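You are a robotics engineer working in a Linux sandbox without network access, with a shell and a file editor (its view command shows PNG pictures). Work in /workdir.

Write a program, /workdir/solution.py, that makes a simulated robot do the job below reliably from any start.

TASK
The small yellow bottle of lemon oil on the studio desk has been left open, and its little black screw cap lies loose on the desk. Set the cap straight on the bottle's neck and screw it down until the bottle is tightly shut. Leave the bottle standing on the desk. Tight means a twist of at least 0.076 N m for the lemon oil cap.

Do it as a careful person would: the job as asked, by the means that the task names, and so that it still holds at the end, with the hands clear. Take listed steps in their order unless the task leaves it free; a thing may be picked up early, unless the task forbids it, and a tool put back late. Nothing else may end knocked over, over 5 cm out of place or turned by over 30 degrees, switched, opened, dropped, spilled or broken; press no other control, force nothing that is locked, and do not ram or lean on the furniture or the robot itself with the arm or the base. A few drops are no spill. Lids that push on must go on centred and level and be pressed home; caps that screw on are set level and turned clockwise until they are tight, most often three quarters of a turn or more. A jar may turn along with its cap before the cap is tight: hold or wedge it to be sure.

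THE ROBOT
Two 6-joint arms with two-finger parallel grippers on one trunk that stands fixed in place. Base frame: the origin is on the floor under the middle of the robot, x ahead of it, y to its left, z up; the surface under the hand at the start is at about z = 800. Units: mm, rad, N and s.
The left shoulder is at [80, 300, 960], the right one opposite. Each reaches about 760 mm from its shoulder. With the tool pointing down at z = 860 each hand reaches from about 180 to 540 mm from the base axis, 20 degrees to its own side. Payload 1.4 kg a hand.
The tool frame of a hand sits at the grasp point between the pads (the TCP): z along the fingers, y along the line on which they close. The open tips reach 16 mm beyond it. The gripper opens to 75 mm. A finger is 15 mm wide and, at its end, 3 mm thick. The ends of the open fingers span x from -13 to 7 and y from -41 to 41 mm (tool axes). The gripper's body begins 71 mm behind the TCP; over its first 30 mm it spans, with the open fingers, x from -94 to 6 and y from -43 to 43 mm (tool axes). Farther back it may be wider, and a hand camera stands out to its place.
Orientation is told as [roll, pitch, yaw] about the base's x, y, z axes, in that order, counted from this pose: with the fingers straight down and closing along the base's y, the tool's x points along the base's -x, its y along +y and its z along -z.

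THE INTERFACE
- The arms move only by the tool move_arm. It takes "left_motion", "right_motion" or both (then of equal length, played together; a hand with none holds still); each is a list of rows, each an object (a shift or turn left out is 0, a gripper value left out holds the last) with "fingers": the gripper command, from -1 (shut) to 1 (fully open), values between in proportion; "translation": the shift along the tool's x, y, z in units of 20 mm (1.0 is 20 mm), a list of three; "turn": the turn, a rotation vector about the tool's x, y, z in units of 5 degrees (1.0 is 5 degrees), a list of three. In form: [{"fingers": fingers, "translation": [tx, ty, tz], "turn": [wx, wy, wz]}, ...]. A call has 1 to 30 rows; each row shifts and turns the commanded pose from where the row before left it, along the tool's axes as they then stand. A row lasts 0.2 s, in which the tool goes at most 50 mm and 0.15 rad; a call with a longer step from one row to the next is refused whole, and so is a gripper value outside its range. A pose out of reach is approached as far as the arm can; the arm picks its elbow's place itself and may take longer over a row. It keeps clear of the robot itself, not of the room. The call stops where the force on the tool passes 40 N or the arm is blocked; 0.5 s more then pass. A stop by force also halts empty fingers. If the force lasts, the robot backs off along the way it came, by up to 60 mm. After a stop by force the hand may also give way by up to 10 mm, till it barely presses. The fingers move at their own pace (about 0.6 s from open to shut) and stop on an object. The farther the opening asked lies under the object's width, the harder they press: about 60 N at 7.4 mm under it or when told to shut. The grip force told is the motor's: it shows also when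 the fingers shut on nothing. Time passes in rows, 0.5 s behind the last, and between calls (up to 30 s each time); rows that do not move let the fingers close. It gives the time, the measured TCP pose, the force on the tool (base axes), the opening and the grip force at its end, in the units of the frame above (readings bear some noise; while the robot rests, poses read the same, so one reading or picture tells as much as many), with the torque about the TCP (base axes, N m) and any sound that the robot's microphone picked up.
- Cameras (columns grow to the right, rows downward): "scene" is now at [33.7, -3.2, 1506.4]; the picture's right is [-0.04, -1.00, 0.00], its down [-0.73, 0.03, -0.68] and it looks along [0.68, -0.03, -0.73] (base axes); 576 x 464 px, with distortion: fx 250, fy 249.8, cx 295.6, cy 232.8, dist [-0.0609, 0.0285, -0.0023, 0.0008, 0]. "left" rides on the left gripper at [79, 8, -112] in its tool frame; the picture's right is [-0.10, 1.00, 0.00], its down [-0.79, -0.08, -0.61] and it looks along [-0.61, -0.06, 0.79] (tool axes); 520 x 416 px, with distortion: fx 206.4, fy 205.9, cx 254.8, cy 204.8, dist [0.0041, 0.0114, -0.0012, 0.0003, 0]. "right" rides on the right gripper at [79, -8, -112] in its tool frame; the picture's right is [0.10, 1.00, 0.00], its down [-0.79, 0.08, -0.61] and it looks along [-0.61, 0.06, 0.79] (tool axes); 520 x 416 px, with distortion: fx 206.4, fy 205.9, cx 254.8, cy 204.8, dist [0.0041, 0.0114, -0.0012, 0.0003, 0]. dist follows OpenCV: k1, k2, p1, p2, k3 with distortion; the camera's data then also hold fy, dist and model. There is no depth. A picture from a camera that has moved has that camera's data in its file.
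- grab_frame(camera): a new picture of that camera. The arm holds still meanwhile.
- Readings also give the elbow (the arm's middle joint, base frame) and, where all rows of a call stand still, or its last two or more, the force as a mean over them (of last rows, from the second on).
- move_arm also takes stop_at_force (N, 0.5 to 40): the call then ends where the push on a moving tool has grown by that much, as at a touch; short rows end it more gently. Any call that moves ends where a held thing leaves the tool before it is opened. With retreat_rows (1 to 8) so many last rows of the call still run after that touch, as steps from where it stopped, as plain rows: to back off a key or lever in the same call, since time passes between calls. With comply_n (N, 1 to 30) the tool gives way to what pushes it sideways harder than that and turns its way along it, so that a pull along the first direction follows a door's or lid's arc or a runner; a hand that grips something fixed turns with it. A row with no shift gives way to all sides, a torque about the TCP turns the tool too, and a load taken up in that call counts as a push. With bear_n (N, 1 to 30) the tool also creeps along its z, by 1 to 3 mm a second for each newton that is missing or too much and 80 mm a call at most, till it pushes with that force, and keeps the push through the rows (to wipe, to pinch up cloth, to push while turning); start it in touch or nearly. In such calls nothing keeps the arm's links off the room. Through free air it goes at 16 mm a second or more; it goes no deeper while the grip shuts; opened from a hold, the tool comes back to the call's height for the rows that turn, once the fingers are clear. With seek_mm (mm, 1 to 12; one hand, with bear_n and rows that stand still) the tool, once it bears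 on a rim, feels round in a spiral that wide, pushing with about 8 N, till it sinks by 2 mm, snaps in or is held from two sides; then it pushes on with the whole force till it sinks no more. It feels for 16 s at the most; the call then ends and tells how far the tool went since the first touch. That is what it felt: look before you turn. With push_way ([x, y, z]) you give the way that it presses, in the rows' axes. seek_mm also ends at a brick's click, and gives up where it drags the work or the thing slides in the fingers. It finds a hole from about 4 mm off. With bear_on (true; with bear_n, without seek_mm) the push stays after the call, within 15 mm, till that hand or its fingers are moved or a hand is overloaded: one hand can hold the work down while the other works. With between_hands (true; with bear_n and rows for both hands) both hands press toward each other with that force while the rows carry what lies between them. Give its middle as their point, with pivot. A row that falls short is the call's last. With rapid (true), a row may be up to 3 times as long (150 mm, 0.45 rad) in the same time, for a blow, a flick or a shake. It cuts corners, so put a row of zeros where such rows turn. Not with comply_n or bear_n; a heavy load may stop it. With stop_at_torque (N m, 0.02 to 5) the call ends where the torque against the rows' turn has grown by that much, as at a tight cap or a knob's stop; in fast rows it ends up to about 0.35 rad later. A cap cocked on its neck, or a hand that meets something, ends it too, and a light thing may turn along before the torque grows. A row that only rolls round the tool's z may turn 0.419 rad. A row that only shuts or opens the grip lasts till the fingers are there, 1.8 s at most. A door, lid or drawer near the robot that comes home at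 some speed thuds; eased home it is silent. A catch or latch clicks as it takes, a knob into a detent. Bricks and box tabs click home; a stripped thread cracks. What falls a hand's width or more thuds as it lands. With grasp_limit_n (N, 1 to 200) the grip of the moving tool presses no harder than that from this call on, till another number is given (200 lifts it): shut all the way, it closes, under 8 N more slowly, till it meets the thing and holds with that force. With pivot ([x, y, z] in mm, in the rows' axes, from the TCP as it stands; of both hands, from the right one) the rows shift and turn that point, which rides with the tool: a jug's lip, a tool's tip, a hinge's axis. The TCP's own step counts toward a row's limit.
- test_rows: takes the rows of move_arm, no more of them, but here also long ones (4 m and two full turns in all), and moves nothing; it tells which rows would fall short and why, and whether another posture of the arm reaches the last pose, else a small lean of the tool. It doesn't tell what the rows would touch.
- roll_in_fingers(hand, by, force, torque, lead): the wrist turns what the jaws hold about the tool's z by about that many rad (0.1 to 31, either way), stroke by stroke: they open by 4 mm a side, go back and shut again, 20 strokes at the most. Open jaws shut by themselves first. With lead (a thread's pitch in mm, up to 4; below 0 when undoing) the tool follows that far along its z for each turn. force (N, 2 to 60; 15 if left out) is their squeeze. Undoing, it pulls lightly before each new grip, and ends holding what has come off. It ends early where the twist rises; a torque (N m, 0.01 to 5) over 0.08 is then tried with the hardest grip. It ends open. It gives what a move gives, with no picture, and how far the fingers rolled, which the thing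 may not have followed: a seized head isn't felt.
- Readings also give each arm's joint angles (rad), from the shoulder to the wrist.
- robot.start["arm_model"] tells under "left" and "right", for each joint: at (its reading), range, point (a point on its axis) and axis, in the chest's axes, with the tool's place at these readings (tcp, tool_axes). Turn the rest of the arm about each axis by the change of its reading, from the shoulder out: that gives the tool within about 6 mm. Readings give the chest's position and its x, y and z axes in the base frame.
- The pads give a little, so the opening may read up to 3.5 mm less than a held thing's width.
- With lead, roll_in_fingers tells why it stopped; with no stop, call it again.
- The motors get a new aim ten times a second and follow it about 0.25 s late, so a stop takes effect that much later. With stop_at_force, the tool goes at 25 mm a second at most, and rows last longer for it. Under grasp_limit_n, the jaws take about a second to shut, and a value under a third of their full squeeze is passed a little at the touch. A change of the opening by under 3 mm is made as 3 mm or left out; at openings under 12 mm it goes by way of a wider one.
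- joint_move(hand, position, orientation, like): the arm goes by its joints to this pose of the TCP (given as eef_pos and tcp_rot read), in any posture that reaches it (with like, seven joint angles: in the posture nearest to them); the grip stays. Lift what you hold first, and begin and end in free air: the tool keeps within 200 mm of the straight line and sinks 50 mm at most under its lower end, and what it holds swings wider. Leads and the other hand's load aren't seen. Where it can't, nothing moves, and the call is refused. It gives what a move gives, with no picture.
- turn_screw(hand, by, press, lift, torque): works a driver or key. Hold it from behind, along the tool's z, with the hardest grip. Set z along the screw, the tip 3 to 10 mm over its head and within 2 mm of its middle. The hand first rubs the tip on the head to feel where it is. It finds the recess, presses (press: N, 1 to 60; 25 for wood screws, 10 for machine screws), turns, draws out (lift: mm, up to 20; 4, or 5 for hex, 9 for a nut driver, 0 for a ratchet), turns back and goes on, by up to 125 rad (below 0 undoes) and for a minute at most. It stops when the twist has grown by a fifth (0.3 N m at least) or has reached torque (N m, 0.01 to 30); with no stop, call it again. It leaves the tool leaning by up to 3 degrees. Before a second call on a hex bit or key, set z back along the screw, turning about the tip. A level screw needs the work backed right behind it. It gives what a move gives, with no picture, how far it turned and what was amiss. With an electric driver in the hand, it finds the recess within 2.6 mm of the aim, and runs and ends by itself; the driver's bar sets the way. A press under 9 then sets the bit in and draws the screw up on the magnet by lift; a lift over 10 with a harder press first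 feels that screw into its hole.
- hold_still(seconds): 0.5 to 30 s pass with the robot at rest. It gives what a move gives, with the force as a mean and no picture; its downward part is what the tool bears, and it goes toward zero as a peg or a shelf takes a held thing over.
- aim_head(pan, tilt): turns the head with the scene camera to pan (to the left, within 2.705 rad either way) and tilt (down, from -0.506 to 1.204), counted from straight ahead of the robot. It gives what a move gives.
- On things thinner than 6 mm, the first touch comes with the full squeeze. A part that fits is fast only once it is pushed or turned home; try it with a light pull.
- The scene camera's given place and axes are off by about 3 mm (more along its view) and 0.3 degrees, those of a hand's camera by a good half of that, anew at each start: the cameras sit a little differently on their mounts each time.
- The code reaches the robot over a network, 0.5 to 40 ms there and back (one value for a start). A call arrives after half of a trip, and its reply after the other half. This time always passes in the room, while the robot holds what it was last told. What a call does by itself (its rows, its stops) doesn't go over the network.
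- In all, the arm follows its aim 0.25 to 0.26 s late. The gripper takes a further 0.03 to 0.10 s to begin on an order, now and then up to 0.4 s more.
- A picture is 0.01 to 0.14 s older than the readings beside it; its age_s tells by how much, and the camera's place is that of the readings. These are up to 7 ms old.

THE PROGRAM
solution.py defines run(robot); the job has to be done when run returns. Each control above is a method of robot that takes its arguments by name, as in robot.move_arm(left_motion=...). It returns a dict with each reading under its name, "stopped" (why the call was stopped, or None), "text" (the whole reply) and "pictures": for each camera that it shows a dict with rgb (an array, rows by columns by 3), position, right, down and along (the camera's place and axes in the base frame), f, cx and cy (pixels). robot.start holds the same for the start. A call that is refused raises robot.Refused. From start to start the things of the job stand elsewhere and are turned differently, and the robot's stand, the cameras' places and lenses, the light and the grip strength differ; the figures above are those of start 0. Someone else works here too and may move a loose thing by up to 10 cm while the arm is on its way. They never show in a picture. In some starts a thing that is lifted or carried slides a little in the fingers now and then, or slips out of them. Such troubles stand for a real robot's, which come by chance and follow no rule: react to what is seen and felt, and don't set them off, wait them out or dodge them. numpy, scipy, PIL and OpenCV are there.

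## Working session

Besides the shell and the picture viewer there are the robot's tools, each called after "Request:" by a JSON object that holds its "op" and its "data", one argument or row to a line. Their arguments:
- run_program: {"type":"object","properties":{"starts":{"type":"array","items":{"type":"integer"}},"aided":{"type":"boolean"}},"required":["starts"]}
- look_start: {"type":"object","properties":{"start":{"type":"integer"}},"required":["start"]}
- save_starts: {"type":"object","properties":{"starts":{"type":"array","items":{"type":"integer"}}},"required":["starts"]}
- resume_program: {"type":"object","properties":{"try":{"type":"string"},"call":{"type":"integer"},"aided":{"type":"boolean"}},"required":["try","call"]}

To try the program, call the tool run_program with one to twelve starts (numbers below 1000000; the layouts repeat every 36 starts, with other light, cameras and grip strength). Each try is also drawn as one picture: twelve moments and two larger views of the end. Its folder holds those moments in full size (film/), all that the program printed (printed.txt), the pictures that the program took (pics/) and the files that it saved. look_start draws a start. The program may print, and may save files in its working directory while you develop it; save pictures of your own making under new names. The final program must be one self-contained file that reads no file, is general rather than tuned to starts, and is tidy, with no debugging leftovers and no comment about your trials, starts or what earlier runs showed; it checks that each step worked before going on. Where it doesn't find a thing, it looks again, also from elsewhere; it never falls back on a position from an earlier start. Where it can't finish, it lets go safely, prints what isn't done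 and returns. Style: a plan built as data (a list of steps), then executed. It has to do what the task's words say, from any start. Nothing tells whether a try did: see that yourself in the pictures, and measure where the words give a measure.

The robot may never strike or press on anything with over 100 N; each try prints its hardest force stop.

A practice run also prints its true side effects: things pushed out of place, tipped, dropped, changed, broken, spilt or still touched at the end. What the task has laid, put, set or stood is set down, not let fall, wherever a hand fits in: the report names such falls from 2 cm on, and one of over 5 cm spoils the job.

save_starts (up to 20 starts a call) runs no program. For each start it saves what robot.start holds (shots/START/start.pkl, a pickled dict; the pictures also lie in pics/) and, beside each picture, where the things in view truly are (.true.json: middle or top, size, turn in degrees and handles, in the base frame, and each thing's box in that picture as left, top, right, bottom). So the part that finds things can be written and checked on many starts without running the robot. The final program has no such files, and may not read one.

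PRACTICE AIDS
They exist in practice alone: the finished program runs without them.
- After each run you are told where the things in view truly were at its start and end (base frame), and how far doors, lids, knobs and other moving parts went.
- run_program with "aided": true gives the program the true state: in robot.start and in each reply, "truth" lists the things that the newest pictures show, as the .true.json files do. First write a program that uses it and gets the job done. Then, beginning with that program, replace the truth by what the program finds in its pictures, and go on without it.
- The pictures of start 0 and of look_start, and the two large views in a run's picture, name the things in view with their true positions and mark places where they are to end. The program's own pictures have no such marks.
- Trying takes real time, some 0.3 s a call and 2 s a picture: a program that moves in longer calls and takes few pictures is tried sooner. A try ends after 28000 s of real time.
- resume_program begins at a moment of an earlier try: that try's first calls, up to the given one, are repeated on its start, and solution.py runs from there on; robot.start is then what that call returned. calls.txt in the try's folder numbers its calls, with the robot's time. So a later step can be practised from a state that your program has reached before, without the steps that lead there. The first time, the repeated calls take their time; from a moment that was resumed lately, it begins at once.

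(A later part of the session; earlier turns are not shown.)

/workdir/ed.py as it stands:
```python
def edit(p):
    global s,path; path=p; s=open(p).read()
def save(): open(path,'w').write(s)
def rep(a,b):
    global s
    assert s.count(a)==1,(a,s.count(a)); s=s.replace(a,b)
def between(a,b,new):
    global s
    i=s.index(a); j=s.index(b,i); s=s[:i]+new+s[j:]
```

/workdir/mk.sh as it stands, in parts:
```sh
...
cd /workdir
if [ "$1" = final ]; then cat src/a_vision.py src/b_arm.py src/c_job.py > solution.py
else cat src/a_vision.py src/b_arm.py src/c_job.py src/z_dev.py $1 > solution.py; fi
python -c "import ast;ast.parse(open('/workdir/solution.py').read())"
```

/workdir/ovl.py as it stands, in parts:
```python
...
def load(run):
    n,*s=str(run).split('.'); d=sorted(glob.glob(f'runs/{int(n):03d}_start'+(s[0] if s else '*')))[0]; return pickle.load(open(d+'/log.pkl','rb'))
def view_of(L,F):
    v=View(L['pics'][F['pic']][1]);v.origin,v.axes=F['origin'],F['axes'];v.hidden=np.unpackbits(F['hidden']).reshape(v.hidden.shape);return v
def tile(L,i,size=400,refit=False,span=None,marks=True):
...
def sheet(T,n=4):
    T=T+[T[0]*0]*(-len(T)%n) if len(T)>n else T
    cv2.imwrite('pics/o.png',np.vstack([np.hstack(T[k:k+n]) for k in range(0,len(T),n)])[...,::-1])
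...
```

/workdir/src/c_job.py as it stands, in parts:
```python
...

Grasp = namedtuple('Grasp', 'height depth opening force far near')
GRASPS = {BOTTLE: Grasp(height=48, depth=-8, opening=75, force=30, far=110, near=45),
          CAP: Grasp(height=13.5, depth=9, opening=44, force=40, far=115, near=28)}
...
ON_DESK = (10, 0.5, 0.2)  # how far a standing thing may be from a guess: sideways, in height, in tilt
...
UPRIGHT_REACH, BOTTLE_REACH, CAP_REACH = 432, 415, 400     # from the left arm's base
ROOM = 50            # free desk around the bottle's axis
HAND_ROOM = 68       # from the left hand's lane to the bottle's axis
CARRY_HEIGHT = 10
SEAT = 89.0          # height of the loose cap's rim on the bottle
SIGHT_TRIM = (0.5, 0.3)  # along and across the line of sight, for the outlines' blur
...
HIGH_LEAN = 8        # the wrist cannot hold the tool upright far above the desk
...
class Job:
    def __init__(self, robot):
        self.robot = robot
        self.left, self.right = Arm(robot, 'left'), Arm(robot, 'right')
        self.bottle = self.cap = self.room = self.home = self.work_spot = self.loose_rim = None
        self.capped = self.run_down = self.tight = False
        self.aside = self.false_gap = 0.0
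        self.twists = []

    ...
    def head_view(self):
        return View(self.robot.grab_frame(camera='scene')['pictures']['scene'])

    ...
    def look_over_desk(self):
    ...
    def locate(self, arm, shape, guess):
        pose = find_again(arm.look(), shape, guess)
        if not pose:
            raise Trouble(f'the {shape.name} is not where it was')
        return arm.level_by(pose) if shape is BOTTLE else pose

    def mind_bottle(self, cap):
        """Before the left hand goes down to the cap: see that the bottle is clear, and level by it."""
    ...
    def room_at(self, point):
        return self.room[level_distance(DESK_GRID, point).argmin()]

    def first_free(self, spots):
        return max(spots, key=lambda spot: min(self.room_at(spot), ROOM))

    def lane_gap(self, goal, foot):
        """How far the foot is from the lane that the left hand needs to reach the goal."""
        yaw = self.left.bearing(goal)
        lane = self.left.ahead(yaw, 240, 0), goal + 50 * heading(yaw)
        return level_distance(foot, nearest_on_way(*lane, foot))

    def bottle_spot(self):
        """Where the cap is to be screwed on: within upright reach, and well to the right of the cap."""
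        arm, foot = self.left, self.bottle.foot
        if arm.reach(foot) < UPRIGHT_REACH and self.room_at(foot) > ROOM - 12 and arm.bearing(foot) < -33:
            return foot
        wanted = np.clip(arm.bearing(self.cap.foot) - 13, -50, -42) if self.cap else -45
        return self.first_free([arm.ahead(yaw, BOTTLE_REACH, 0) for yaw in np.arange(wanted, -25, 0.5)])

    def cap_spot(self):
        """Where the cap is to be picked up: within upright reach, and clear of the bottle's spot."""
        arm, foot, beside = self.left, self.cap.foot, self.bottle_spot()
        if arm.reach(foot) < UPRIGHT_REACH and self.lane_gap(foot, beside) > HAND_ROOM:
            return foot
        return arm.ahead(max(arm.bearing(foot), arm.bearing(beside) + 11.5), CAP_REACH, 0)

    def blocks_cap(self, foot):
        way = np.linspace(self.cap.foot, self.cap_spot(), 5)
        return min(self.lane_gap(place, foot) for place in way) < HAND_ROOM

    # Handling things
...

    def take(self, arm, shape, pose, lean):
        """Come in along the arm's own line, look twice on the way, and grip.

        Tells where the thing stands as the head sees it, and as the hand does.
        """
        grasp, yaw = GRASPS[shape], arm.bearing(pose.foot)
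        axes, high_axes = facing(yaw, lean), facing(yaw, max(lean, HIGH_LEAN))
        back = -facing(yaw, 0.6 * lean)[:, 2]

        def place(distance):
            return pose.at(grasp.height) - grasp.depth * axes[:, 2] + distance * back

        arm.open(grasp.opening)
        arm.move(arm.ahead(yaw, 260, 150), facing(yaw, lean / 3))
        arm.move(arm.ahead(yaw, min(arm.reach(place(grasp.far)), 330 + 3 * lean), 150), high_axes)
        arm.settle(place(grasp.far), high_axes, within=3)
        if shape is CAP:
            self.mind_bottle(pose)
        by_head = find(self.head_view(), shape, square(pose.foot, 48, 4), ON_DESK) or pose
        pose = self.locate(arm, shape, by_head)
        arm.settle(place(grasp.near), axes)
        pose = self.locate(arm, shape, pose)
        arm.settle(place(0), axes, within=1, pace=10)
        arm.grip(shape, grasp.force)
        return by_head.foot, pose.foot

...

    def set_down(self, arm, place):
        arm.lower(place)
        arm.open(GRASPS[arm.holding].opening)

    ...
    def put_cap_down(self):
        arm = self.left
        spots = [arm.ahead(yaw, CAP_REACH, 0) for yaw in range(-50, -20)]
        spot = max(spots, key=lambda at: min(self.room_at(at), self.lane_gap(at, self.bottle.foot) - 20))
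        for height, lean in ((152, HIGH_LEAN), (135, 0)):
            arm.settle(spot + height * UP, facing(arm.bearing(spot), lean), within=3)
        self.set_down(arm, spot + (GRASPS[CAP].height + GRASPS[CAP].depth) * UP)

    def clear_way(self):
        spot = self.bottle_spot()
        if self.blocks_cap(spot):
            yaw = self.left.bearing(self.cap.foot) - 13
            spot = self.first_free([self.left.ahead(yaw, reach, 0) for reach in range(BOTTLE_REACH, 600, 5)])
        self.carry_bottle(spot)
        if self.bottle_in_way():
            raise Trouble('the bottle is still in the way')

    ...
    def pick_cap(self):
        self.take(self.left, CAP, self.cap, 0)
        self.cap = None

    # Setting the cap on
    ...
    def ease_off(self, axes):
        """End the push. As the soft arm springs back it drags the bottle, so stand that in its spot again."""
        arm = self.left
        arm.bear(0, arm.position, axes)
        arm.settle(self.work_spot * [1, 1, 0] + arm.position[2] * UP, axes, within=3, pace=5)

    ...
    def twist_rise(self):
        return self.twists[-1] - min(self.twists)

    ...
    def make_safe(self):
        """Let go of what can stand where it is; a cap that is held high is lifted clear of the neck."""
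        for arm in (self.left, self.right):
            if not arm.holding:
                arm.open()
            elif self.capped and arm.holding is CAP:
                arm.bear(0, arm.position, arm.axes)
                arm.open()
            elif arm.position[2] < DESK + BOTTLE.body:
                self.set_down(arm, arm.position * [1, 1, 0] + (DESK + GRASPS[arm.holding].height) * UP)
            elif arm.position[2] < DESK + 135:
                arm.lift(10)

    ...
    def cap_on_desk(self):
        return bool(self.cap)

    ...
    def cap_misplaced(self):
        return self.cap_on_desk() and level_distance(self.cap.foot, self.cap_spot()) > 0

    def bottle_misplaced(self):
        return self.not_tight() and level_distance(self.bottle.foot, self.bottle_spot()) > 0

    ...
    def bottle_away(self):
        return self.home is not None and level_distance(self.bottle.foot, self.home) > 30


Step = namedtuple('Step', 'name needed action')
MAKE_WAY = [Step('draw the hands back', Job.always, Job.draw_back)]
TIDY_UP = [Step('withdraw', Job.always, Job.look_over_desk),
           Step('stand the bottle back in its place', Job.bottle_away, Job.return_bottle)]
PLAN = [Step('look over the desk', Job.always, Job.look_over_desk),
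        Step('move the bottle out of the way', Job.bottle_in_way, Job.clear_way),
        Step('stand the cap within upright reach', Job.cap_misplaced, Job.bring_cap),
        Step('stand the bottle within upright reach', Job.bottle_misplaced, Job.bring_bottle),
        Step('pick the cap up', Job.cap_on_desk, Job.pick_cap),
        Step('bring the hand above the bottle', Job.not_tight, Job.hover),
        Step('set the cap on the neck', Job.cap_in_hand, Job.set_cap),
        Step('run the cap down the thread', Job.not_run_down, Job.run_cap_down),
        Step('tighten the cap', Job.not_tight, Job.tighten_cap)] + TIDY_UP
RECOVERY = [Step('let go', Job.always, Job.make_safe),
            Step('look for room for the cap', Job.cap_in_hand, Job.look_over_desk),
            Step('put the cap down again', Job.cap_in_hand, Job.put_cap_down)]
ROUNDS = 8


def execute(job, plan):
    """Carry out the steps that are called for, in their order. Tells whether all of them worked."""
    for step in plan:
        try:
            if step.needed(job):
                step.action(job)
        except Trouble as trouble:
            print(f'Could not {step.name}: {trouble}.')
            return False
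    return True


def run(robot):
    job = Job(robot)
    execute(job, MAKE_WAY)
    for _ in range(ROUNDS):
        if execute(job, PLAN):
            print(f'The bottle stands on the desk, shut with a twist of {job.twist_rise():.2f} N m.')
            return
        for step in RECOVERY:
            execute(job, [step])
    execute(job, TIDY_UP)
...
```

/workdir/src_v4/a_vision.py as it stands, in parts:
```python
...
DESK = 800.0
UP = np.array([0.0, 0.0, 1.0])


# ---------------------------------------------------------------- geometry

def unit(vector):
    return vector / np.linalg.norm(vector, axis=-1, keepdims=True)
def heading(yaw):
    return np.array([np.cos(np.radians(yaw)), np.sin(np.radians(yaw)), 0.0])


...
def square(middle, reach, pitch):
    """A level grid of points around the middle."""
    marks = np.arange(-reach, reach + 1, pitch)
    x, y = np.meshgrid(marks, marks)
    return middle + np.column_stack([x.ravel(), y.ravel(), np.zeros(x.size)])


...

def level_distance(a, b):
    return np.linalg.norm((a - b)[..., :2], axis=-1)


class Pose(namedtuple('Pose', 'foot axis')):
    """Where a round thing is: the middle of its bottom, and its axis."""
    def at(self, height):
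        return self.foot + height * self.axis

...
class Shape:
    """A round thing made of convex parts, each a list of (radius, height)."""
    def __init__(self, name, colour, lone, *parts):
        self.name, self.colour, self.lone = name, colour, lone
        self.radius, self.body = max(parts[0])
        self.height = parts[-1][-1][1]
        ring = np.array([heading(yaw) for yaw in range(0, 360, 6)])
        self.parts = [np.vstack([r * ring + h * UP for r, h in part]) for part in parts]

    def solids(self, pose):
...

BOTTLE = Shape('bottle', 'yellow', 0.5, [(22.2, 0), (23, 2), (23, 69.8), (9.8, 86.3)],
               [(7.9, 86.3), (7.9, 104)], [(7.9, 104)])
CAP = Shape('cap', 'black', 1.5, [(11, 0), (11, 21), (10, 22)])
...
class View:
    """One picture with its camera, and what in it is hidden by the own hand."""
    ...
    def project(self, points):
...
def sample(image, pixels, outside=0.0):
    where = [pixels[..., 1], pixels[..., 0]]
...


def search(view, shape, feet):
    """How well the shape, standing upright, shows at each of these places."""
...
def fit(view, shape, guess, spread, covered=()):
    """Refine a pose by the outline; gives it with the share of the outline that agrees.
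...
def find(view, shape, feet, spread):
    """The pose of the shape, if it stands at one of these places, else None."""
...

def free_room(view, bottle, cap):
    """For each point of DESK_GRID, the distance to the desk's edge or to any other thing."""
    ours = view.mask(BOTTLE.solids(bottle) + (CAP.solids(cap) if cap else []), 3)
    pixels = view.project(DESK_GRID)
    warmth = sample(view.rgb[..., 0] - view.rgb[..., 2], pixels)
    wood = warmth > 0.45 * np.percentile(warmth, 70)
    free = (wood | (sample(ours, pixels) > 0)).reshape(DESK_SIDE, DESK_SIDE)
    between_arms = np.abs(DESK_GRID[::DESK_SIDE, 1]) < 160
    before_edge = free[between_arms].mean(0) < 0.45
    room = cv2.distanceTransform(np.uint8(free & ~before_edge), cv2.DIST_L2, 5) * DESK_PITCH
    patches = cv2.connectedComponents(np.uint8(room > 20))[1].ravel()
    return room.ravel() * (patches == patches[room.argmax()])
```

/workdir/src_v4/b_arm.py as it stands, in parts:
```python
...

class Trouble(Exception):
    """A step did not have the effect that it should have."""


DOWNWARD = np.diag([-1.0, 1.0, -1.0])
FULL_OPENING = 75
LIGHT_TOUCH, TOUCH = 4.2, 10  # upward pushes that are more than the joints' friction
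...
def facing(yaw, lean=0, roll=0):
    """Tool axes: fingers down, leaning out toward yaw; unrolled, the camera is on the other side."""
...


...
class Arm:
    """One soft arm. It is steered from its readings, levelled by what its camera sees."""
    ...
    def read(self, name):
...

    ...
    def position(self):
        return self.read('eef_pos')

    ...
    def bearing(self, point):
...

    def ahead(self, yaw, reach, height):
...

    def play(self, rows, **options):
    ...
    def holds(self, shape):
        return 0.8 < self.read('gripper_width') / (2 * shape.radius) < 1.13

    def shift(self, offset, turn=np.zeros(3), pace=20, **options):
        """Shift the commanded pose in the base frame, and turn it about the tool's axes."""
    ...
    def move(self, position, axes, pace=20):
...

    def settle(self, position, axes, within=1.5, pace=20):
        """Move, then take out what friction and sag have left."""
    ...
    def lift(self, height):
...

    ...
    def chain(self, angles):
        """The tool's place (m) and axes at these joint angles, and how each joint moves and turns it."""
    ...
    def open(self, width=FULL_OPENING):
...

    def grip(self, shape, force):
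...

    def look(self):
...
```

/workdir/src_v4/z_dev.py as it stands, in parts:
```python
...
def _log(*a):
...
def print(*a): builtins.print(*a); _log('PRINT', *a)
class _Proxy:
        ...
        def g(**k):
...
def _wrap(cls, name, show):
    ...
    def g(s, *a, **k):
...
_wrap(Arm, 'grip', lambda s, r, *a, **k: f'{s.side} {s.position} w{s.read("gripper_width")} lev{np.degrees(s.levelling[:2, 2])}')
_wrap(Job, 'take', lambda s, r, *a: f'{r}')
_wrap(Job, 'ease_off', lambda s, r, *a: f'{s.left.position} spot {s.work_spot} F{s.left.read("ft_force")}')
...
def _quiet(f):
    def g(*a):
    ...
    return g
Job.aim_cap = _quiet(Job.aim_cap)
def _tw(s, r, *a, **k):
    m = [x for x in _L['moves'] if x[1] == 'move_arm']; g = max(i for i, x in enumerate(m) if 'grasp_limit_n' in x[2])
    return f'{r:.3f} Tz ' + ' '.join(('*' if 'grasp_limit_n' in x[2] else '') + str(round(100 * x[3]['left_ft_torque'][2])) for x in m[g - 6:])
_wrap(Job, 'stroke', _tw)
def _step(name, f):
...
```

View /workdir/pics/o.png

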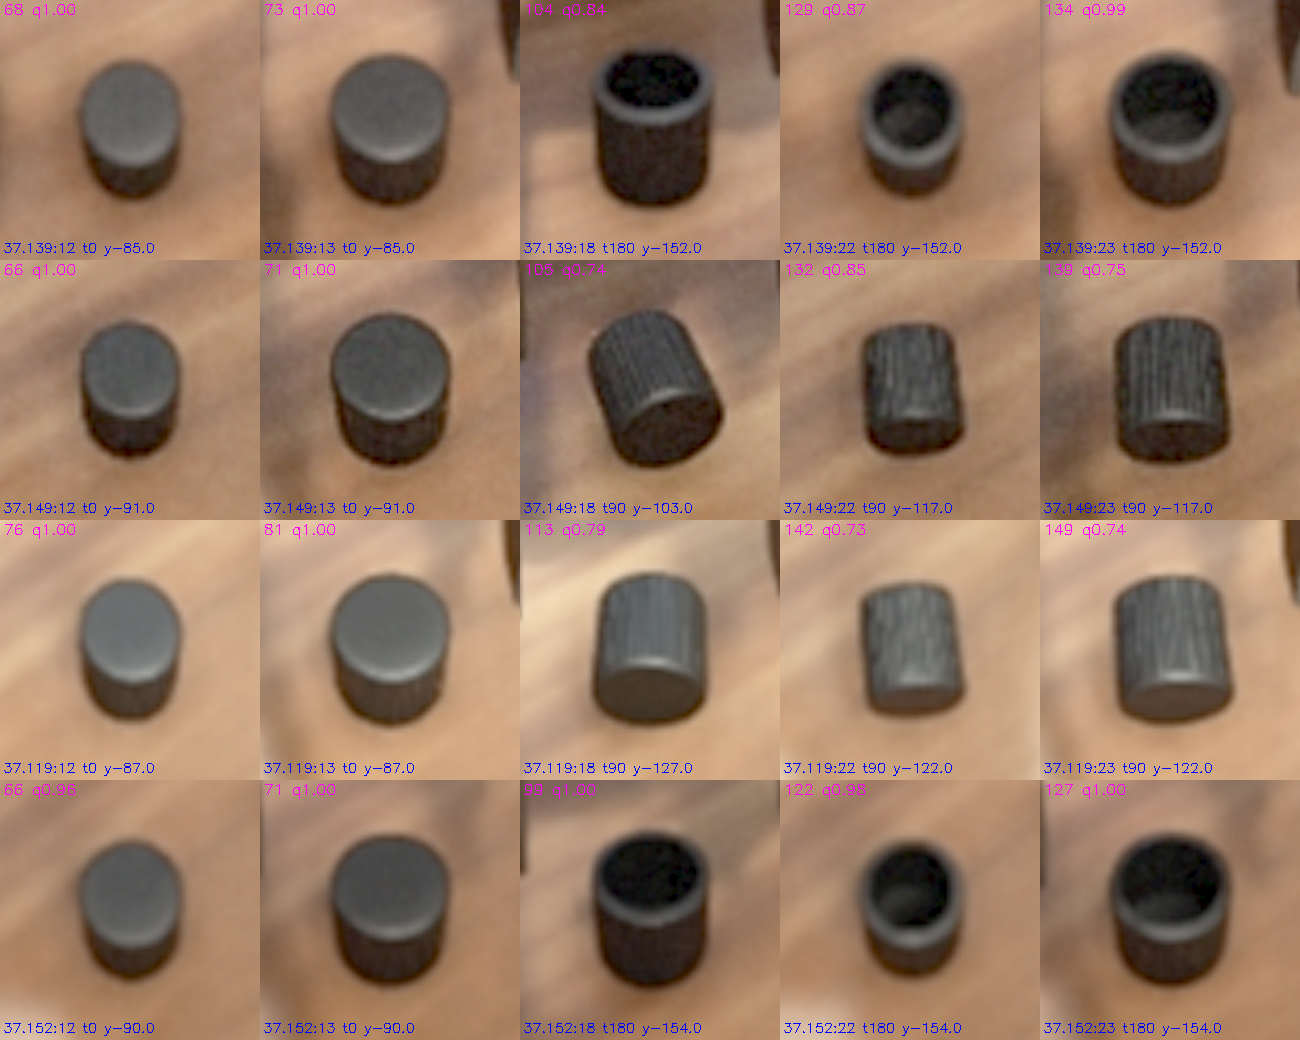

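```bash
cd /workdir && cat > k4.py <<'E'
import pickle,sys,json,glob,numpy as np
exec(open('src/a_vision.py').read()+open('src/b_arm.py').read())
np.set_printoptions(precision=2,suppress=True,linewidth=200)
d=sorted(glob.glob('shots/*/start.pkl'))[0]
class Rb: start=pickle.load(open(d,'rb'))
a=Arm(Rb,'left'); print(d,a.base,np.array(a.model['range']).T, a.model['at'])
ch=np.array(Rb.start['chest position'])
def ik(p,R):
    q=np.array(a.model['at'],float)
    q[0]=np.radians(a.bearing(p))
    for _ in range(200):
        t,A,J=a.chain(q); e=np.r_[(p-ch)/1000-t,Rotation.from_matrix(R@A.T).as_rotvec()]
        J=J.copy();J[2]=0
        q=q+0.4*np.linalg.lstsq(J.T,e,rcond=1e-4)[0]
    return q
rng=np.array(a.model['range'])
for h in (20,34,50):
  for reach in (320,340,360,380,400):
    out=[]
    for lean in (-30,-25,-20,-15,-10,45,50):
        q=ik(a.ahead(-30,reach,h),facing(-30,lean)); m=np.degrees(np.minimum(q-rng[:,0],rng[:,1]-q)); m[2]=999
        out.append(f'{lean}:{m.min():.0f}(j{m.argmin()})')
    print(h,reach,*out)
seen=set()
for f in sorted(glob.glob('shots/*/pics/*scene*.true.json')):
    T=json.load(open(f)); T=T if isinstance(T,list) else T.get('things',T)
    for t in T:
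        if t['name']=='headphones' and str(t['centre']) not in seen and t['centre'][1]>200: seen.add(str(t['centre'])); print(t)
E
python k4.py
python - <<'E'
import sys; sys.path.insert(0,'/workdir')
import os; os.chdir('/workdir')
from ovl import *
L=load('37.139'); S=[(i,p['rgb'].astype(float)) for i,(c,p,t) in enumerate(L['pics']) if c=='scene']
import re
calls={int(a):int(b) for a,b in re.findall(r'pic(\d+) @(\d+) scene',open('runs/037_start139/log.txt').read())}
v=View(L['pics'][0][1]); u=v.project(np.array([521,215,820.])).astype(int)
T=[]
for i,im in S[:24]:
    if i in (0,5,9,14,19,193,194,330,331) or len(T)<0:
        c=cv2.resize(im[u[1]-50:u[1]+50,u[0]-45:u[0]+55].astype(np.uint8),(300,300),interpolation=cv2.INTER_CUBIC);cv2.putText(c,f'{i}@{calls[i]}',(3,14),0,.5,(255,0,255),1);T.append(c)
i,im=S[-1];c=cv2.resize(im[u[1]-50:u[1]+50,u[0]-45:u[0]+55].astype(np.uint8),(300,300),interpolation=cv2.INTER_CUBIC);T.append(c)
sheet(T,5)
E
```

```text
shots/0/start.pkl [ 60.  300.1 800. ] [[-2.58 -1.54  0.    0.03 -1.54  0.03 -2.06]
 [ 3.02  2.06  0.    3.05  1.54  3.11  2.06]] [-0.00489, 0.46548, 0.0, 1.62787, 1.04406, 1.56364, -0.00524]
20 320 -30:4(j4) -25:10(j4) -20:17(j4) -15:23(j4) -10:30(j4) 45:20(j3) 50:15(j3)
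20 340 -30:-2(j4) -25:6(j4) -20:13(j4) -15:20(j4) -10:27(j4) 45:25(j3) 50:20(j3)
20 360 -30:-9(j4) -25:0(j4) -20:8(j4) -15:16(j4) -10:24(j4) 45:29(j3) 50:24(j3)
20 380 -30:-23(j4) -25:-8(j4) -20:3(j4) -15:11(j4) -10:20(j4) 45:34(j3) 50:29(j3)
20 400 -30:-1280(j3) -25:-1251(j3) -20:-6(j4) -15:6(j4) -10:15(j4) 45:39(j3) 50:34(j3)
34 320 -30:1(j4) -25:8(j4) -20:15(j4) -15:21(j4) -10:27(j4) 45:21(j3) 50:17(j3)
34 340 -30:-4(j4) -25:4(j4) -20:11(j4) -15:18(j4) -10:24(j4) 45:26(j3) 50:21(j3)
34 360 -30:-11(j4) -25:-2(j4) -20:6(j4) -15:14(j4) -10:21(j4) 45:30(j3) 50:25(j3)
34 380 -30:-708(j3) -25:-10(j4) -20:0(j4) -15:9(j4) -10:17(j4) 45:35(j3) 50:30(j3)
34 400 -30:-4159(j3) -25:-21(j4) -20:-9(j4) -15:3(j4) -10:13(j4) 45:40(j3) 50:35(j3)
50 320 -30:-1(j4) -25:5(j4) -20:12(j4) -15:18(j4) -10:24(j4) 45:23(j3) 50:18(j3)
50 340 -30:-7(j4) -25:1(j4) -20:8(j4) -15:15(j4) -10:21(j4) 45:27(j3) 50:22(j3)
50 360 -30:-14(j4) -25:-5(j4) -20:3(j4) -15:11(j4) -10:18(j4) 45:32(j3) 50:27(j3)
50 380 -30:-1243(j3) -25:-14(j4) -20:-3(j4) -15:6(j4) -10:14(j4) 45:36(j3) 50:31(j3)
50 400 -30:-1527(j3) -25:-14(j4) -20:-13(j4) -15:-0(j4) -10:10(j4) 45:41(j3) 50:36(j3)
{'name': 'headphones', 'centre': [521.0, 245.0, 842.0], 'size': [178.0, 194.0, 90.0], 'yaw': -70.0, 'tilt': 1, 'foot_top_z': [796.0, 889.0], 'box': [188, 248, 242, 296]}
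{'name': 'headphones', 'centre': [471.0, 245.0, 842.0], 'size': [178.0, 194.0, 90.0], 'yaw': -70.0, 'tilt': 1, 'foot_top_z': [796.0, 889.0], 'box': [131, 315, 206, 389]}
{'name': 'headphones', 'centre': [471.0, 295.0, 842.0], 'size': [178.0, 194.0, 90.0], 'yaw': -70.0, 'tilt': 1, 'foot_top_z': [796.0, 889.0], 'box': [142, 214, 195, 268]}
{'name': 'headphones', 'centre': [421.0, 345.0, 842.0], 'size': [178.0, 194.0, 90.0], 'yaw': -70.0, 'tilt': 1, 'foot_top_z': [796.0, 889.0], 'box': [78, 241, 145, 315]}
{'name': 'headphones', 'centre': [421.0, 295.0, 842.0], 'size': [178.0, 194.0, 90.0], 'yaw': -70.0, 'tilt': 1, 'foot_top_z': [796.0, 889.0], 'box': [151, 179, 209, 235]}
{'name': 'headphones', 'centre': [521.0, 295.0, 842.0], 'size': [178.0, 194.0, 90.0], 'yaw': -70.0, 'tilt': 1, 'foot_top_z': [796.0, 889.0], 'box': [97, 230, 161, 292]}
{'name': 'headphones', 'centre': [471.0, 345.0, 842.0], 'size': [178.0, 194.0, 90.0], 'yaw': -70.0, 'tilt': 1, 'foot_top_z': [796.0, 889.0], 'box': [220, 209, 266, 260]}
{'name': 'headphones', 'centre': [521.0, 345.0, 842.0], 'size': [178.0, 194.0, 90.0], 'yaw': -70.0, 'tilt': 1, 'foot_top_z': [796.0, 889.0], 'box': [212, 144, 267, 176]}
```

View /workdir/pics/o.png

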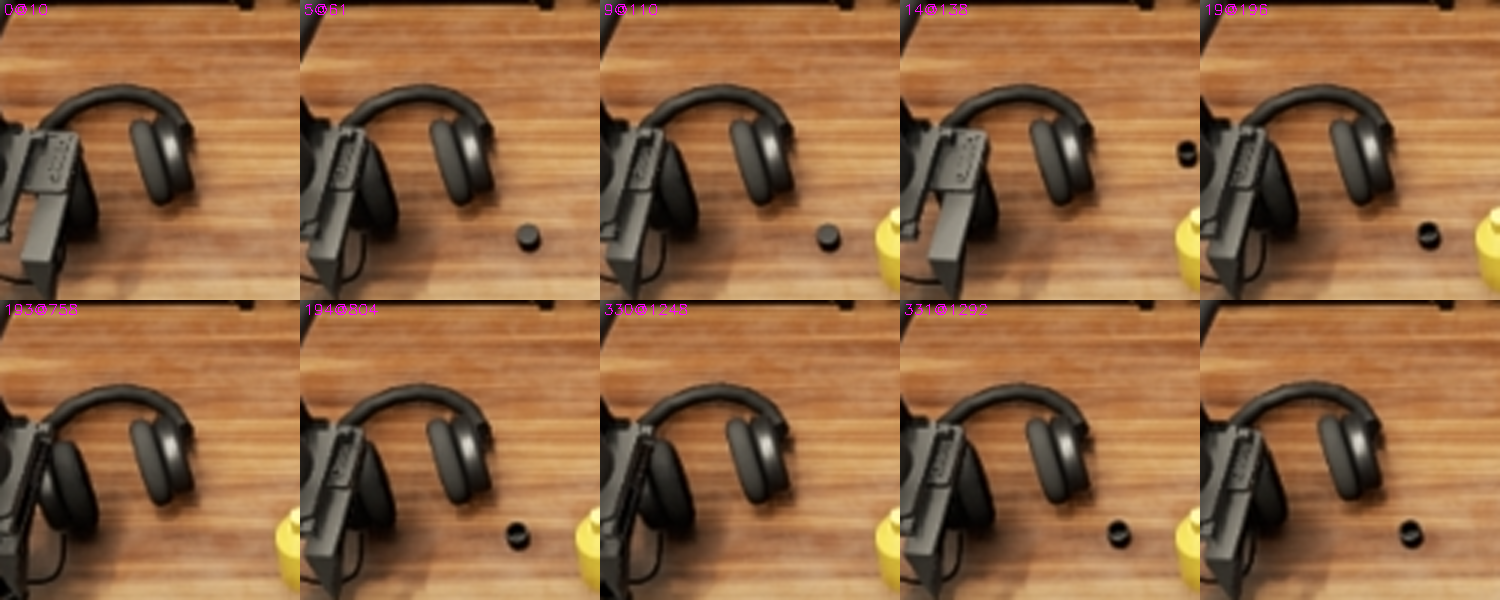

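```bash
cd /workdir && rm -rf src_v5 && cp -r src src_v5 && python - <<'E'
import ed
ed.edit('src/a_vision.py')
ed.rep('''def free_room(view, bottle, cap):''','''def cap_attitude(view, guess):
    """A close look at the loose cap. Gives its place, as if it stood, and its axis.

    The axis is up if it stands on its rim, down if its hollow shows, and level if it lies.
    """
    half = CAP.height / 2
    standing, support = fit(view, CAP, guess, (4, 4, 1))
    starts = [Pose(guess.at(half) - half * axis, axis) for axis in map(heading, range(0, 180, 15))]
    lying, lying_support = max((fit(view, CAP, start, (4, 4, 5)) for start in starts), key=lambda it: it[1])
    if max(support, lying_support) < 0.5:
        raise Trouble('the cap is not where it was')
    if lying_support > support + 0.04:
        return Pose(lying.at(half) - half * UP, UP), lying.axis
    rings = standing.at(CAP.height) + np.multiply.outer([3, 9.3], CIRCLE)
    middle, rim = np.median(sample(view.rgb.sum(2), view.project(rings)), axis=1)
    return standing, UP if middle > 0.6 * rim else -UP


def free_room(view, bottle, cap):''')
ed.rep('''        ring = np.array([heading(yaw) for yaw in range(0, 360, 6)])
        self.parts = [np.vstack([r * ring + h * UP for r, h in part]) for part in parts]
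''','''        self.parts = [np.vstack([r * CIRCLE + h * UP for r, h in part]) for part in parts]
''')
ed.rep('''BOTTLE = Shape(''','''CIRCLE = np.array([heading(yaw) for yaw in range(0, 360, 6)])
BOTTLE = Shape(''')
ed.rep('''UP = np.array([0.0, 0.0, 1.0])
''','''UP = np.array([0.0, 0.0, 1.0])


class Trouble(Exception):
    """A step did not have the effect that it should have."""
''')
ed.save()
ed.edit('src/b_arm.py')
ed.rep('''class Trouble(Exception):
    """A step did not have the effect that it should have."""


''','')
ed.save()
E
cat > at.py <<'E'
# offline: how the cap lies, on the last picture before each upright grip of the loose cap
import sys,re,os; from ovl import *
from multiprocessing import Pool
def one(d):
    try: t=open(d+'/log.txt').read(); L=pickle.load(open(d+'/log.pkl','rb'))
    except Exception: return []
    out=[]
    for blk in t.split('== pick the cap up')[1:]:
        blk=blk.split('==')[0]
        if ' grip @' not in blk: continue
        m=re.findall(r'fit(\d+) cap',blk.split(' grip @')[0])
        if not m: continue
        F=L['fits'][int(m[-1])]
        if 'hidden' not in F: continue
        v=view_of(L,F); g=Pose(*F['pose']); tr=L['pics'][F['pic']][2].get('cap',{})
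        st,s=fit(v,CAP,g,(4,4,1))
        ly,ls=max((fit(v,CAP,Pose(g.at(11)-11*a,a),(4,4,5)) for a in map(heading,range(0,180,15))),key=lambda it:it[1])
        rings=st.at(22)+np.multiply.outer([3,9.3],CIRCLE); mid,rim=np.median(sample(v.rgb.sum(2),v.project(rings)),axis=1)
        out.append((d[5:],tr.get('tilt'),tr.get('yaw'),s,ls,mid/rim,np.degrees(np.arctan2(ly.axis[1],ly.axis[0])),int(m[-1])))
    return out
if __name__=='__main__':
    D=[d for n in sys.argv[1:] for d in sorted(glob.glob(f'runs/{int(n):03d}_*'))]
    R=sum(Pool(4).map(one,D),[])
    for tilt in (0,90,180):
        r=[x for x in R if x[1] is not None and abs(x[1]-tilt)<20]
        if not r: continue
        a=np.array([x[3:6] for x in r]); print('tilt',tilt,len(r),'stand',np.percentile(a[:,0],[0,10,50,100]).round(2),'lying-stand',np.percentile(a[:,1]-a[:,0],[0,50,90,100]).round(2),'mid/rim',np.percentile(a[:,2],[0,50,100]).round(2))
        for x in sorted(r,key=lambda x:(x[3]-x[4])*(1 if tilt!=90 else -1))[:4]: print('   ',x[0],x[2],np.round(x[3:7],2),x[7])
E
nproc; python at.py 28 29 30 31 32 33 34 35 37
python - <<'E'
import sys,re,os,glob,pickle,numpy as np
os.chdir('/workdir')
# upward force during the level part of the carries
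M=[]
for d in sorted(glob.glob('runs/03[3-57]_*')):
    t=open(d+'/log.txt').read(); L=pickle.load(open(d+'/log.pkl','rb')); mv={n:(k,r) for n,name,k,r in L['moves'] if name=='move_arm'}
    for a,b in re.findall(r'take @.*\n  lift @\d+-(\d+).*\n  lower @(\d+)',t):
        f=[r[('left' if 'left_motion' in k else 'right')+'_ft_force'][2] for n,(k,r) in mv.items() if int(a)<n<=int(b)]
        if f: M.append((max(f),d[5:],a))
M.sort(); print(len(M),np.percentile([m[0] for m in M],[50,90,97]),M[-6:])
E
```

```text
2
tilt 0 68 stand [0.87 0.98 1.   1.  ] lying-stand [-0.41 -0.36 -0.32 -0.26] mid/rim [0.34 0.93 1.05]
    037_start130 -91.0 [  0.87   0.61   0.87 135.12] 92
    032_start37 -90.0 [  1.     0.74   1.01 134.62] 38
    032_start19 -90.0 [  0.94   0.68   0.95 135.65] 39
    037_start130 -84.0 [  0.94   0.67   0.8  135.76] 126
tilt 90 14 stand [0.67 0.68 0.73 0.77] lying-stand [0.23 0.27 0.31 0.33] mid/rim [1.03 1.13 1.29]
    037_start119 -116.0 [  0.77   1.     1.16 151.64] 1269
    037_start149 -117.0 [  0.76   1.     1.29 146.64] 139
    037_start119 -116.0 [  0.75   1.     1.15 152.85] 505
    037_start119 -116.0 [  0.75   1.     1.11 151.93] 923
tilt 180 14 stand [0.94 0.95 1.   1.  ] lying-stand [-0.41 -0.35 -0.31 -0.3 ] mid/rim [0.1  0.13 0.16]
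    037_start139 -148.0 [9.4000e-01 6.4000e-01 1.2000e-01 1.5667e+02] 1102
    037_start139 -148.0 [9.7000e-01 6.7000e-01 1.5000e-01 1.6022e+02] 1378
    037_start139 -149.0 [9.50e-01 6.20e-01 1.10e-01 1.38e+02] 510
    037_start139 -147.0 [9.9000e-01 6.6000e-01 1.5000e-01 1.5458e+02] 1712
65 [-0.5    0.86   2.508] [(1.1, '035_start99', '84'), (1.5, '037_start152', '3365'), (1.7, '037_start139', '88'), (2.5, '035_start73', '91'), (2.6, '035_start90', '79'), (5.0, '035_start79', '85')]
```

```bash
cd /workdir && cat >> at.py <<'E'
    r=sorted([x for x in R if x[1] is not None and x[1]<20],key=lambda x:x[5])[:5]
    print([(x[0],round(x[5],2)) for x in r]); T=[]
    for x in r:
        L=pickle.load(open('runs/'+x[0]+'/log.pkl','rb')); T.append(np.uint8(255*(tile(L,x[7],size=260)/255.)**0.55))
    sheet(T,5)
E
python at.py 28 29 30 31 32 33 34 35 37 | tail -1
```

```text
[('031_start9', np.float32(0.34)), ('028_start21', np.float32(0.42)), ('037_start132', np.float32(0.43)), ('035_start93', np.float32(0.47)), ('030_start30', np.float32(0.49))]
```

View /workdir/pics/o.png

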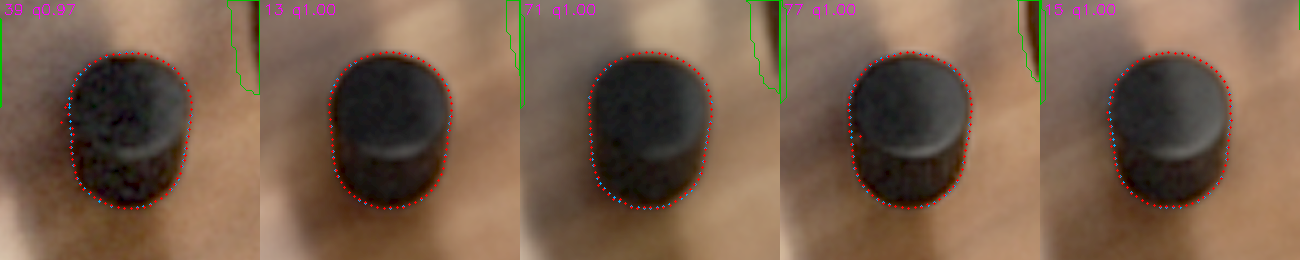

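```bash
cd /workdir && python - <<'E'
import ed
ed.edit('at.py')
ed.rep("""rings=st.at(22)+np.multiply.outer([3,9.3],CIRCLE); mid,rim=np.median(sample(v.rgb.sum(2),v.project(rings)),axis=1)""",
"""rings=st.at(22)+np.multiply.outer([6,9],CIRCLE); a_,b_=sample(cv2.blur(v.rgb.sum(2),(2,2))*0+v.rgb.sum(2),v.project(rings))+3; mid,rim=np.percentile(a_/b_,int(os.environ.get('P',50))),1""")
ed.save()
E
for p in 50 75; do P=$p python at.py 28 29 30 31 32 33 34 35 37 | grep -E '^tilt|^\['; done
```

```text
tilt 0 68 stand [0.87 0.98 1.   1.  ] lying-stand [-0.41 -0.36 -0.32 -0.26] mid/rim [0.61 0.94 1.04]
tilt 90 14 stand [0.67 0.68 0.73 0.77] lying-stand [0.23 0.27 0.31 0.33] mid/rim [1.06 1.14 1.23]
tilt 180 14 stand [0.94 0.95 1.   1.  ] lying-stand [-0.41 -0.35 -0.31 -0.3 ] mid/rim [0.17 0.21 0.27]
[('037_start132', np.float32(0.61)), ('028_start21', np.float32(0.65)), ('033_start60', np.float32(0.74)), ('031_start9', np.float32(0.74)), ('033_start33', np.float32(0.79))]
tilt 0 68 stand [0.87 0.98 1.   1.  ] lying-stand [-0.41 -0.36 -0.32 -0.26] mid/rim [0.84 1.04 1.37]
tilt 90 14 stand [0.67 0.68 0.73 0.77] lying-stand [0.23 0.27 0.31 0.33] mid/rim [1.29 1.42 1.61]
tilt 180 14 stand [0.94 0.95 1.   1.  ] lying-stand [-0.41 -0.35 -0.31 -0.3 ] mid/rim [0.24 0.3  0.39]
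[('028_start21', np.float32(0.84)), ('031_start9', np.float32(0.91)), ('037_start132', np.float32(0.92)), ('032_start23', np.float32(0.92)), ('035_start93', np.float32(0.94))]
```

```bash
cd /workdir && python - <<'E'
import ed
ed.edit('src/a_vision.py')
ed.rep('''    if lying_support > support + 0.04:''','''    if lying_support > support:''')
ed.rep('''    rings = standing.at(CAP.height) + np.multiply.outer([3, 9.3], CIRCLE)
    middle, rim = np.median(sample(view.rgb.sum(2), view.project(rings)), axis=1)
    return standing, UP if middle > 0.6 * rim else -UP
''','''    rings = standing.at(CAP.height) + np.multiply.outer([6, 9], CIRCLE)
    inside, rim = sample(view.rgb.sum(2) + 3, view.project(rings))
    return standing, UP if np.percentile(inside / rim, 75) > 0.62 else -UP
''')
ed.save()

ed.edit('src/b_arm.py')
ed.rep("(2 * shape.radius) < 1.13","(2 * shape.radius) < 1.45")
ed.save()

ed.edit('src/c_job.py')
ed.rep('''CARRY_HEIGHT = 10
''','''TURNING_REACH, ASIDE_REACH = 355, 500  # of a fallen cap, and of the bottle meanwhile
TURNING_ROOM = 135   # from a fallen cap to the bottle's axis
TIPPING_LEANS = (-20, 45)  # far enough for the cap to drop onto its next side
CARRY_HEIGHT = 10
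''')
ed.rep('''self.capped = self.run_down = self.tight = False''','''self.fallen = self.capped = self.run_down = self.tight = False''')
ed.rep('''        """Where the cap is to be picked up: within upright reach, and clear of the bottle's spot."""
        arm, foot, beside = self.left, self.cap.foot, self.bottle_spot()
''','''        """Where the cap is to be picked up: within upright reach, and clear of the bottle's spot."""
        arm, foot, beside = self.left, self.cap.foot, self.bottle_spot()
        if self.fallen:
            spot = self.first_free([arm.ahead(yaw, TURNING_REACH, 0) for yaw in range(-40, -29)])
            return foot if level_distance(foot, spot) < 15 else spot
''')
ed.rep('''        return min(self.lane_gap(place, foot) for place in way) < HAND_ROOM
''','''        cramped = self.fallen and level_distance(way[-1], foot) < TURNING_ROOM
        return cramped or min(self.lane_gap(place, foot) for place in way) < HAND_ROOM
''')
ed.between('    def take(self','    def set_down','''    def approach(self, arm, shape, pose, lean):
        """Come in along the arm's own line, and look twice on the way.

        Tells where the thing stands as the head sees it and as the hand does, and the tool's axes.
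        """
        grasp, yaw = GRASPS[shape], arm.bearing(pose.foot)
        axes, high_axes = facing(yaw, lean), facing(yaw, max(lean, HIGH_LEAN))
        back = -facing(yaw, 0.6 * lean)[:, 2]
        far = grasp.place(pose, axes) + grasp.far * back
        arm.open(grasp.opening)
        arm.move(arm.ahead(yaw, 260, 150), facing(yaw, lean / 3))
        arm.move(arm.ahead(yaw, min(arm.reach(far), 330 + 3 * lean), 150), high_axes)
        arm.settle(far, high_axes, within=3)
        if shape is CAP:
            self.mind_bottle(pose)
        by_head = find(self.head_view(), shape, square(pose.foot, 48, 4), ON_DESK) or pose
        pose = self.locate(arm, shape, by_head)
        arm.settle(grasp.place(pose, axes) + grasp.near * back, axes)
        return by_head, self.locate(arm, shape, pose), axes

    def take(self, arm, shape, pose, axes):
        arm.settle(GRASPS[shape].place(pose, axes), axes, within=1, pace=10)
        arm.grip(shape, GRASPS[shape].force)

    def carry(self, arm, shape, pose, stops, lean):
        """Take the thing, carry it low over the desk along these points, and stand it at the last."""
        by_head, by_hand, axes = self.approach(arm, shape, pose, lean)
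        self.take(arm, shape, by_hand, axes)
        if shape is BOTTLE and self.home is None:
            self.home = by_head.foot
        standing, lead = arm.position[2], GRASPS[shape].depth * np.sin(np.radians(lean))
        height = standing + CARRY_HEIGHT
        arm.lift(CARRY_HEIGHT - 2)
        for stop in np.add(stops, by_hand.foot - by_head.foot):
            start, goal = arm.position, stop - lead * heading(arm.bearing(stop))
            for place in np.linspace(start, goal, int(level_distance(start, goal) / 40) + 2)[1:]:
                arm.move(at_height(place, height), facing(arm.bearing(place), lean), pace=10)
                if arm.read('ft_force')[2] > LIGHT_TOUCH:  # it drags on the desk
                    arm.lift(CARRY_HEIGHT - 2)
                    height = arm.position[2]
        self.set_down(arm, at_height(goal, standing))
        arm.shift(-60 * facing(arm.bearing(arm.position), 0.6 * lean)[:, 2], pace=10)
        self.look_over_desk()

''')
ed.rep('''Grasp = namedtuple('Grasp', 'height depth opening force far near')
''','''class Grasp(namedtuple('Grasp', 'height depth opening force far near')):
    """How a thing is gripped, and from which distances it is looked at first."""

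    def place(self, pose, axes):
        return pose.at(self.height) - self.depth * axes[:, 2]


''')
ed.rep('''        spot = max(spots, key=lambda at: min(self.room_at(at), self.lane_gap(at, self.bottle.foot) - 20))
''','''        spot = max(spots, key=lambda at: min(self.room_at(at), self.lane_gap(at, self.bottle.foot) - 25, ROOM))
''')
ed.rep('''            yaw = self.left.bearing(self.cap.foot) - 13
            spot = self.first_free([self.left.ahead(yaw, reach, 0) for reach in range(BOTTLE_REACH, 600, 5)])
''','''            yaw = min(self.left.bearing(self.cap.foot), self.left.bearing(self.cap_spot())) - 13
            reaches = range(ASIDE_REACH if self.fallen else BOTTLE_REACH, 600, 5)
            spot = self.first_free([self.left.ahead(yaw, reach, 0) for reach in reaches])
''')
ed.rep('''        self.take(self.left, CAP, self.cap, 0)
        self.cap = None
''','''        _, pose, axes = self.approach(self.left, CAP, self.cap, 0)
        self.fallen = cap_attitude(self.left.look(), pose)[1] @ UP < 0.5
        if self.fallen:
            raise Trouble('the cap does not stand on its rim')
        self.take(self.left, CAP, pose, axes)
        self.cap = None

    # Righting a fallen cap

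    def inspect_cap(self, pose, axes):
        grasp = GRASPS[CAP]
        self.left.settle(grasp.place(pose, axes) + grasp.near * UP, axes, within=3)
        return cap_attitude(self.left.look(), pose)

    def turn_cap(self, pose, spot, before, after):
        """Grip the cap with the tool in one attitude, and set it down at the spot in another."""
        arm, grasp = self.left, GRASPS[CAP]
        self.take(arm, CAP, self.inspect_cap(pose, before)[0], before)
        arm.lift(CARRY_HEIGHT + 5)
        arm.settle(grasp.place(spot, after) + (CARRY_HEIGHT + 5) * UP, after, within=3)
        self.set_down(arm, grasp.place(spot, after))
        arm.lift(grasp.near)

    def right_cap(self):
        """Line a lying cap up with the arm; tip it a quarter turn at a time till it stands on its rim."""
        _, spot, upright = self.approach(self.left, CAP, self.cap, 0)
        yaw, pose = self.left.bearing(spot.foot), spot
        for _ in range(8):
            pose, axis = self.inspect_cap(pose, upright)
            if axis @ UP > 0.5:
                self.fallen = False
                return self.look_over_desk()
            askew = (yaw - np.degrees(np.arctan2(axis[1], axis[0])) + 12) % 180 - 12
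            if axis @ UP < -0.5 or askew < 12:
                self.turn_cap(pose, spot, *[facing(yaw, lean) for lean in TIPPING_LEANS])
            else:  # beyond the wrist's roll, the cap is gripped by its ends
                self.turn_cap(pose, spot, facing(yaw, 0, -askew if askew < 105 else 90 - askew), upright)
            pose = spot
        raise Trouble('the cap does not come to stand on its rim')
''')
ed.rep("self.work_spot * [1, 1, 0] + arm.position[2] * UP","at_height(self.work_spot, arm.position[2])")
ed.rep('''            elif arm.position[2] < DESK + BOTTLE.body:
                self.set_down(arm, arm.position * [1, 1, 0] + (DESK + GRASPS[arm.holding].height) * UP)
''','''            elif arm.holding is BOTTLE or arm.position[2] < DESK + BOTTLE.body:
                self.set_down(arm, at_height(arm.position, DESK + GRASPS[arm.holding].height))
''')
ed.rep('''    def bottle_misplaced(self):''','''    def cap_fallen(self):
        return self.cap_on_desk() and self.fallen

    def fallen_cap_misplaced(self):
        return self.cap_fallen() and self.cap_misplaced()

    def bottle_misplaced(self):''')
s=ed.s; ed.s=s[:s.index("Step = namedtuple")]+'''Step = namedtuple('Step', 'name needed action')
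MAKE_WAY = [Step('draw the hands back', Job.always, Job.draw_back)]
WITHDRAW = [Step('withdraw', Job.always, Job.look_over_desk)]
TIDY_UP = WITHDRAW + [Step('stand the bottle back in its place', Job.bottle_away, Job.return_bottle)]
PLAN = [Step('look over the desk', Job.always, Job.look_over_desk),
        Step('move the bottle out of the way', Job.bottle_in_way, Job.clear_way),
        Step('bring the fallen cap where it can be turned', Job.fallen_cap_misplaced, Job.bring_cap),
        Step('turn the cap the right way up', Job.cap_fallen, Job.right_cap),
        Step('stand the cap within upright reach', Job.cap_misplaced, Job.bring_cap),
        Step('stand the bottle within upright reach', Job.bottle_misplaced, Job.bring_bottle),
        Step('pick the cap up', Job.cap_on_desk, Job.pick_cap),
        Step('bring the hand above the bottle', Job.not_tight, Job.hover),
        Step('set the cap on the neck', Job.cap_in_hand, Job.set_cap),
        Step('run the cap down the thread', Job.not_run_down, Job.run_cap_down),
        Step('tighten the cap', Job.not_tight, Job.tighten_cap)] + TIDY_UP
RECOVERY = [Step('let go', Job.always, Job.make_safe),
            Step('look for room for the cap', Job.cap_in_hand, Job.look_over_desk),
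            Step('put the cap down again', Job.cap_in_hand, Job.put_cap_down)]
GIVE_UP = TIDY_UP + RECOVERY + WITHDRAW
ROUNDS = 10


def attempt(job, step):
    """Carry out the step if it is called for. Tells whether all went well."""
    try:
        if step.needed(job):
            step.action(job)
    except Trouble as trouble:
        print(f'Could not {step.name}: {trouble}.')
        return False
    return True


def run(robot):
    job = Job(robot)
    for step in MAKE_WAY:
        attempt(job, step)
    for _ in range(ROUNDS):
        if all(attempt(job, step) for step in PLAN):
            print(f'The bottle stands on the desk, shut with a twist of {job.twist_rise():.2f} N m.')
            return
        for step in RECOVERY:
            attempt(job, step)
    for step in GIVE_UP:
        attempt(job, step)
    if not job.tight:
        print('Not done: the cap is not screwed tight.')
    if job.bottle_away():
        print('Not done: the bottle is not back in its place.')
'''
ed.save()
ed.edit('src/a_vision.py')
ed.rep('''def level_distance(a, b):''','''def at_height(point, height):
    return np.append(point[:2], height)


def level_distance(a, b):''')
ed.save()
ed.edit('src/z_dev.py')
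ed.rep("_wrap(Job, 'take', lambda s, r, *a: f'{r}')","_wrap(Job, 'approach', lambda s, r, *a: f'{r[0].foot} {r[1].foot}')\n_wrap(Job, 'turn_cap', lambda s, r, *a: '')")
ed.rep("Job.aim_cap = _quiet(Job.aim_cap)","""Job.aim_cap = _quiet(Job.aim_cap)
_att = _quiet(cap_attitude)
def cap_attitude(view, guess):
    n = len(_L['fits']); p, a = _att(view, guess); Q = [F['q'] for F in _L['fits'][n:]]
    _log(f"  attitude f{n} {p.foot} axis{np.round(a, 2)} yaw{np.degrees(np.arctan2(a[1], a[0])):.0f} stand{Q[0]:.2f} lie{max(Q[1:]):.2f}"); return p, a""")
ed.save()
E
cat > x3.py <<'E'

# ---- fault injection: the cap is let fall once, from a height and with a roll that depend on the layout
_done = set()
def _drop(job):
    arm = job.left; now = arm.bearing(arm.position); rng = np.random.default_rng(_SEED)
    h, roll = rng.choice([60, 100, 150, 150]), rng.uniform(0, 80)
    if h < 150: roll = 0
    arm.settle(arm.ahead(now, min(arm.reach(arm.position), 385), h), facing(now, HIGH_LEAN), within=4)
    arm.settle(arm.position, facing(now, HIGH_LEAN * rng.uniform(0.3, 1), roll), within=4)
    _log('!!!! INJECT', h, roll)
    arm.play([{'fingers': 0}]); arm.play([{'fingers': -1}, {}])
for _i, _s in enumerate(PLAN):
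    if _s.name == 'bring the hand above the bottle':
        def _act(job, s=_s):
            if not _done: _done.add(1); _drop(job)
            return s.action(job)
        PLAN[_i] = Step(_s.name, _s.needed, _act)
class _Enough(Exception): pass
def _stop(job): raise _Enough
if 'STOP_EARLY':
    PLAN[[s.name for s in PLAN].index('set the cap on the neck')] = Step('stop', Job.always, _stop)
ROUNDS = 6
_run2 = run
def run(robot):
    global _SEED
    _SEED = int([t for t in robot.start['truth'] if 'lemon oil bottle' in t['name']][0]['centre'][0])
    try: _run2(robot)
    except _Enough: print('reached the hover again')
E
./mk.sh x3.py && grep -n 'execute\|\.take(' solution.py; cat > ev2.py <<'E'
import sys,glob,re
for d in sorted(glob.glob(f'runs/{int(sys.argv[1]):03d}_start'+(sys.argv[2] if len(sys.argv)>2 else '*'))):
    print('####',d); t=open(d+'/log.txt').read(); t=t[t.find('INJECT')-5:] if 'INJECT' in t else t
    last=''
    for l in t.split('\n'):
        m=re.search(r' c\[.*',l)
        if l.startswith(' pic'):
            if m: last=m.group(0)
        elif 'attitude' in l: print(l[:110],'| true',last)
        elif re.search(r'INJECT|PRINT|^== (move|bring|turn|stand|put)|!|Error|turn_cap',l): print(l[:150], last if 'INJECT' not in l else '')
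E
```

```text
657:        self.take(arm, shape, by_hand, axes)
724:        self.take(self.left, CAP, pose, axes)
737:        self.take(arm, CAP, self.inspect_cap(pose, before)[0], before)
```

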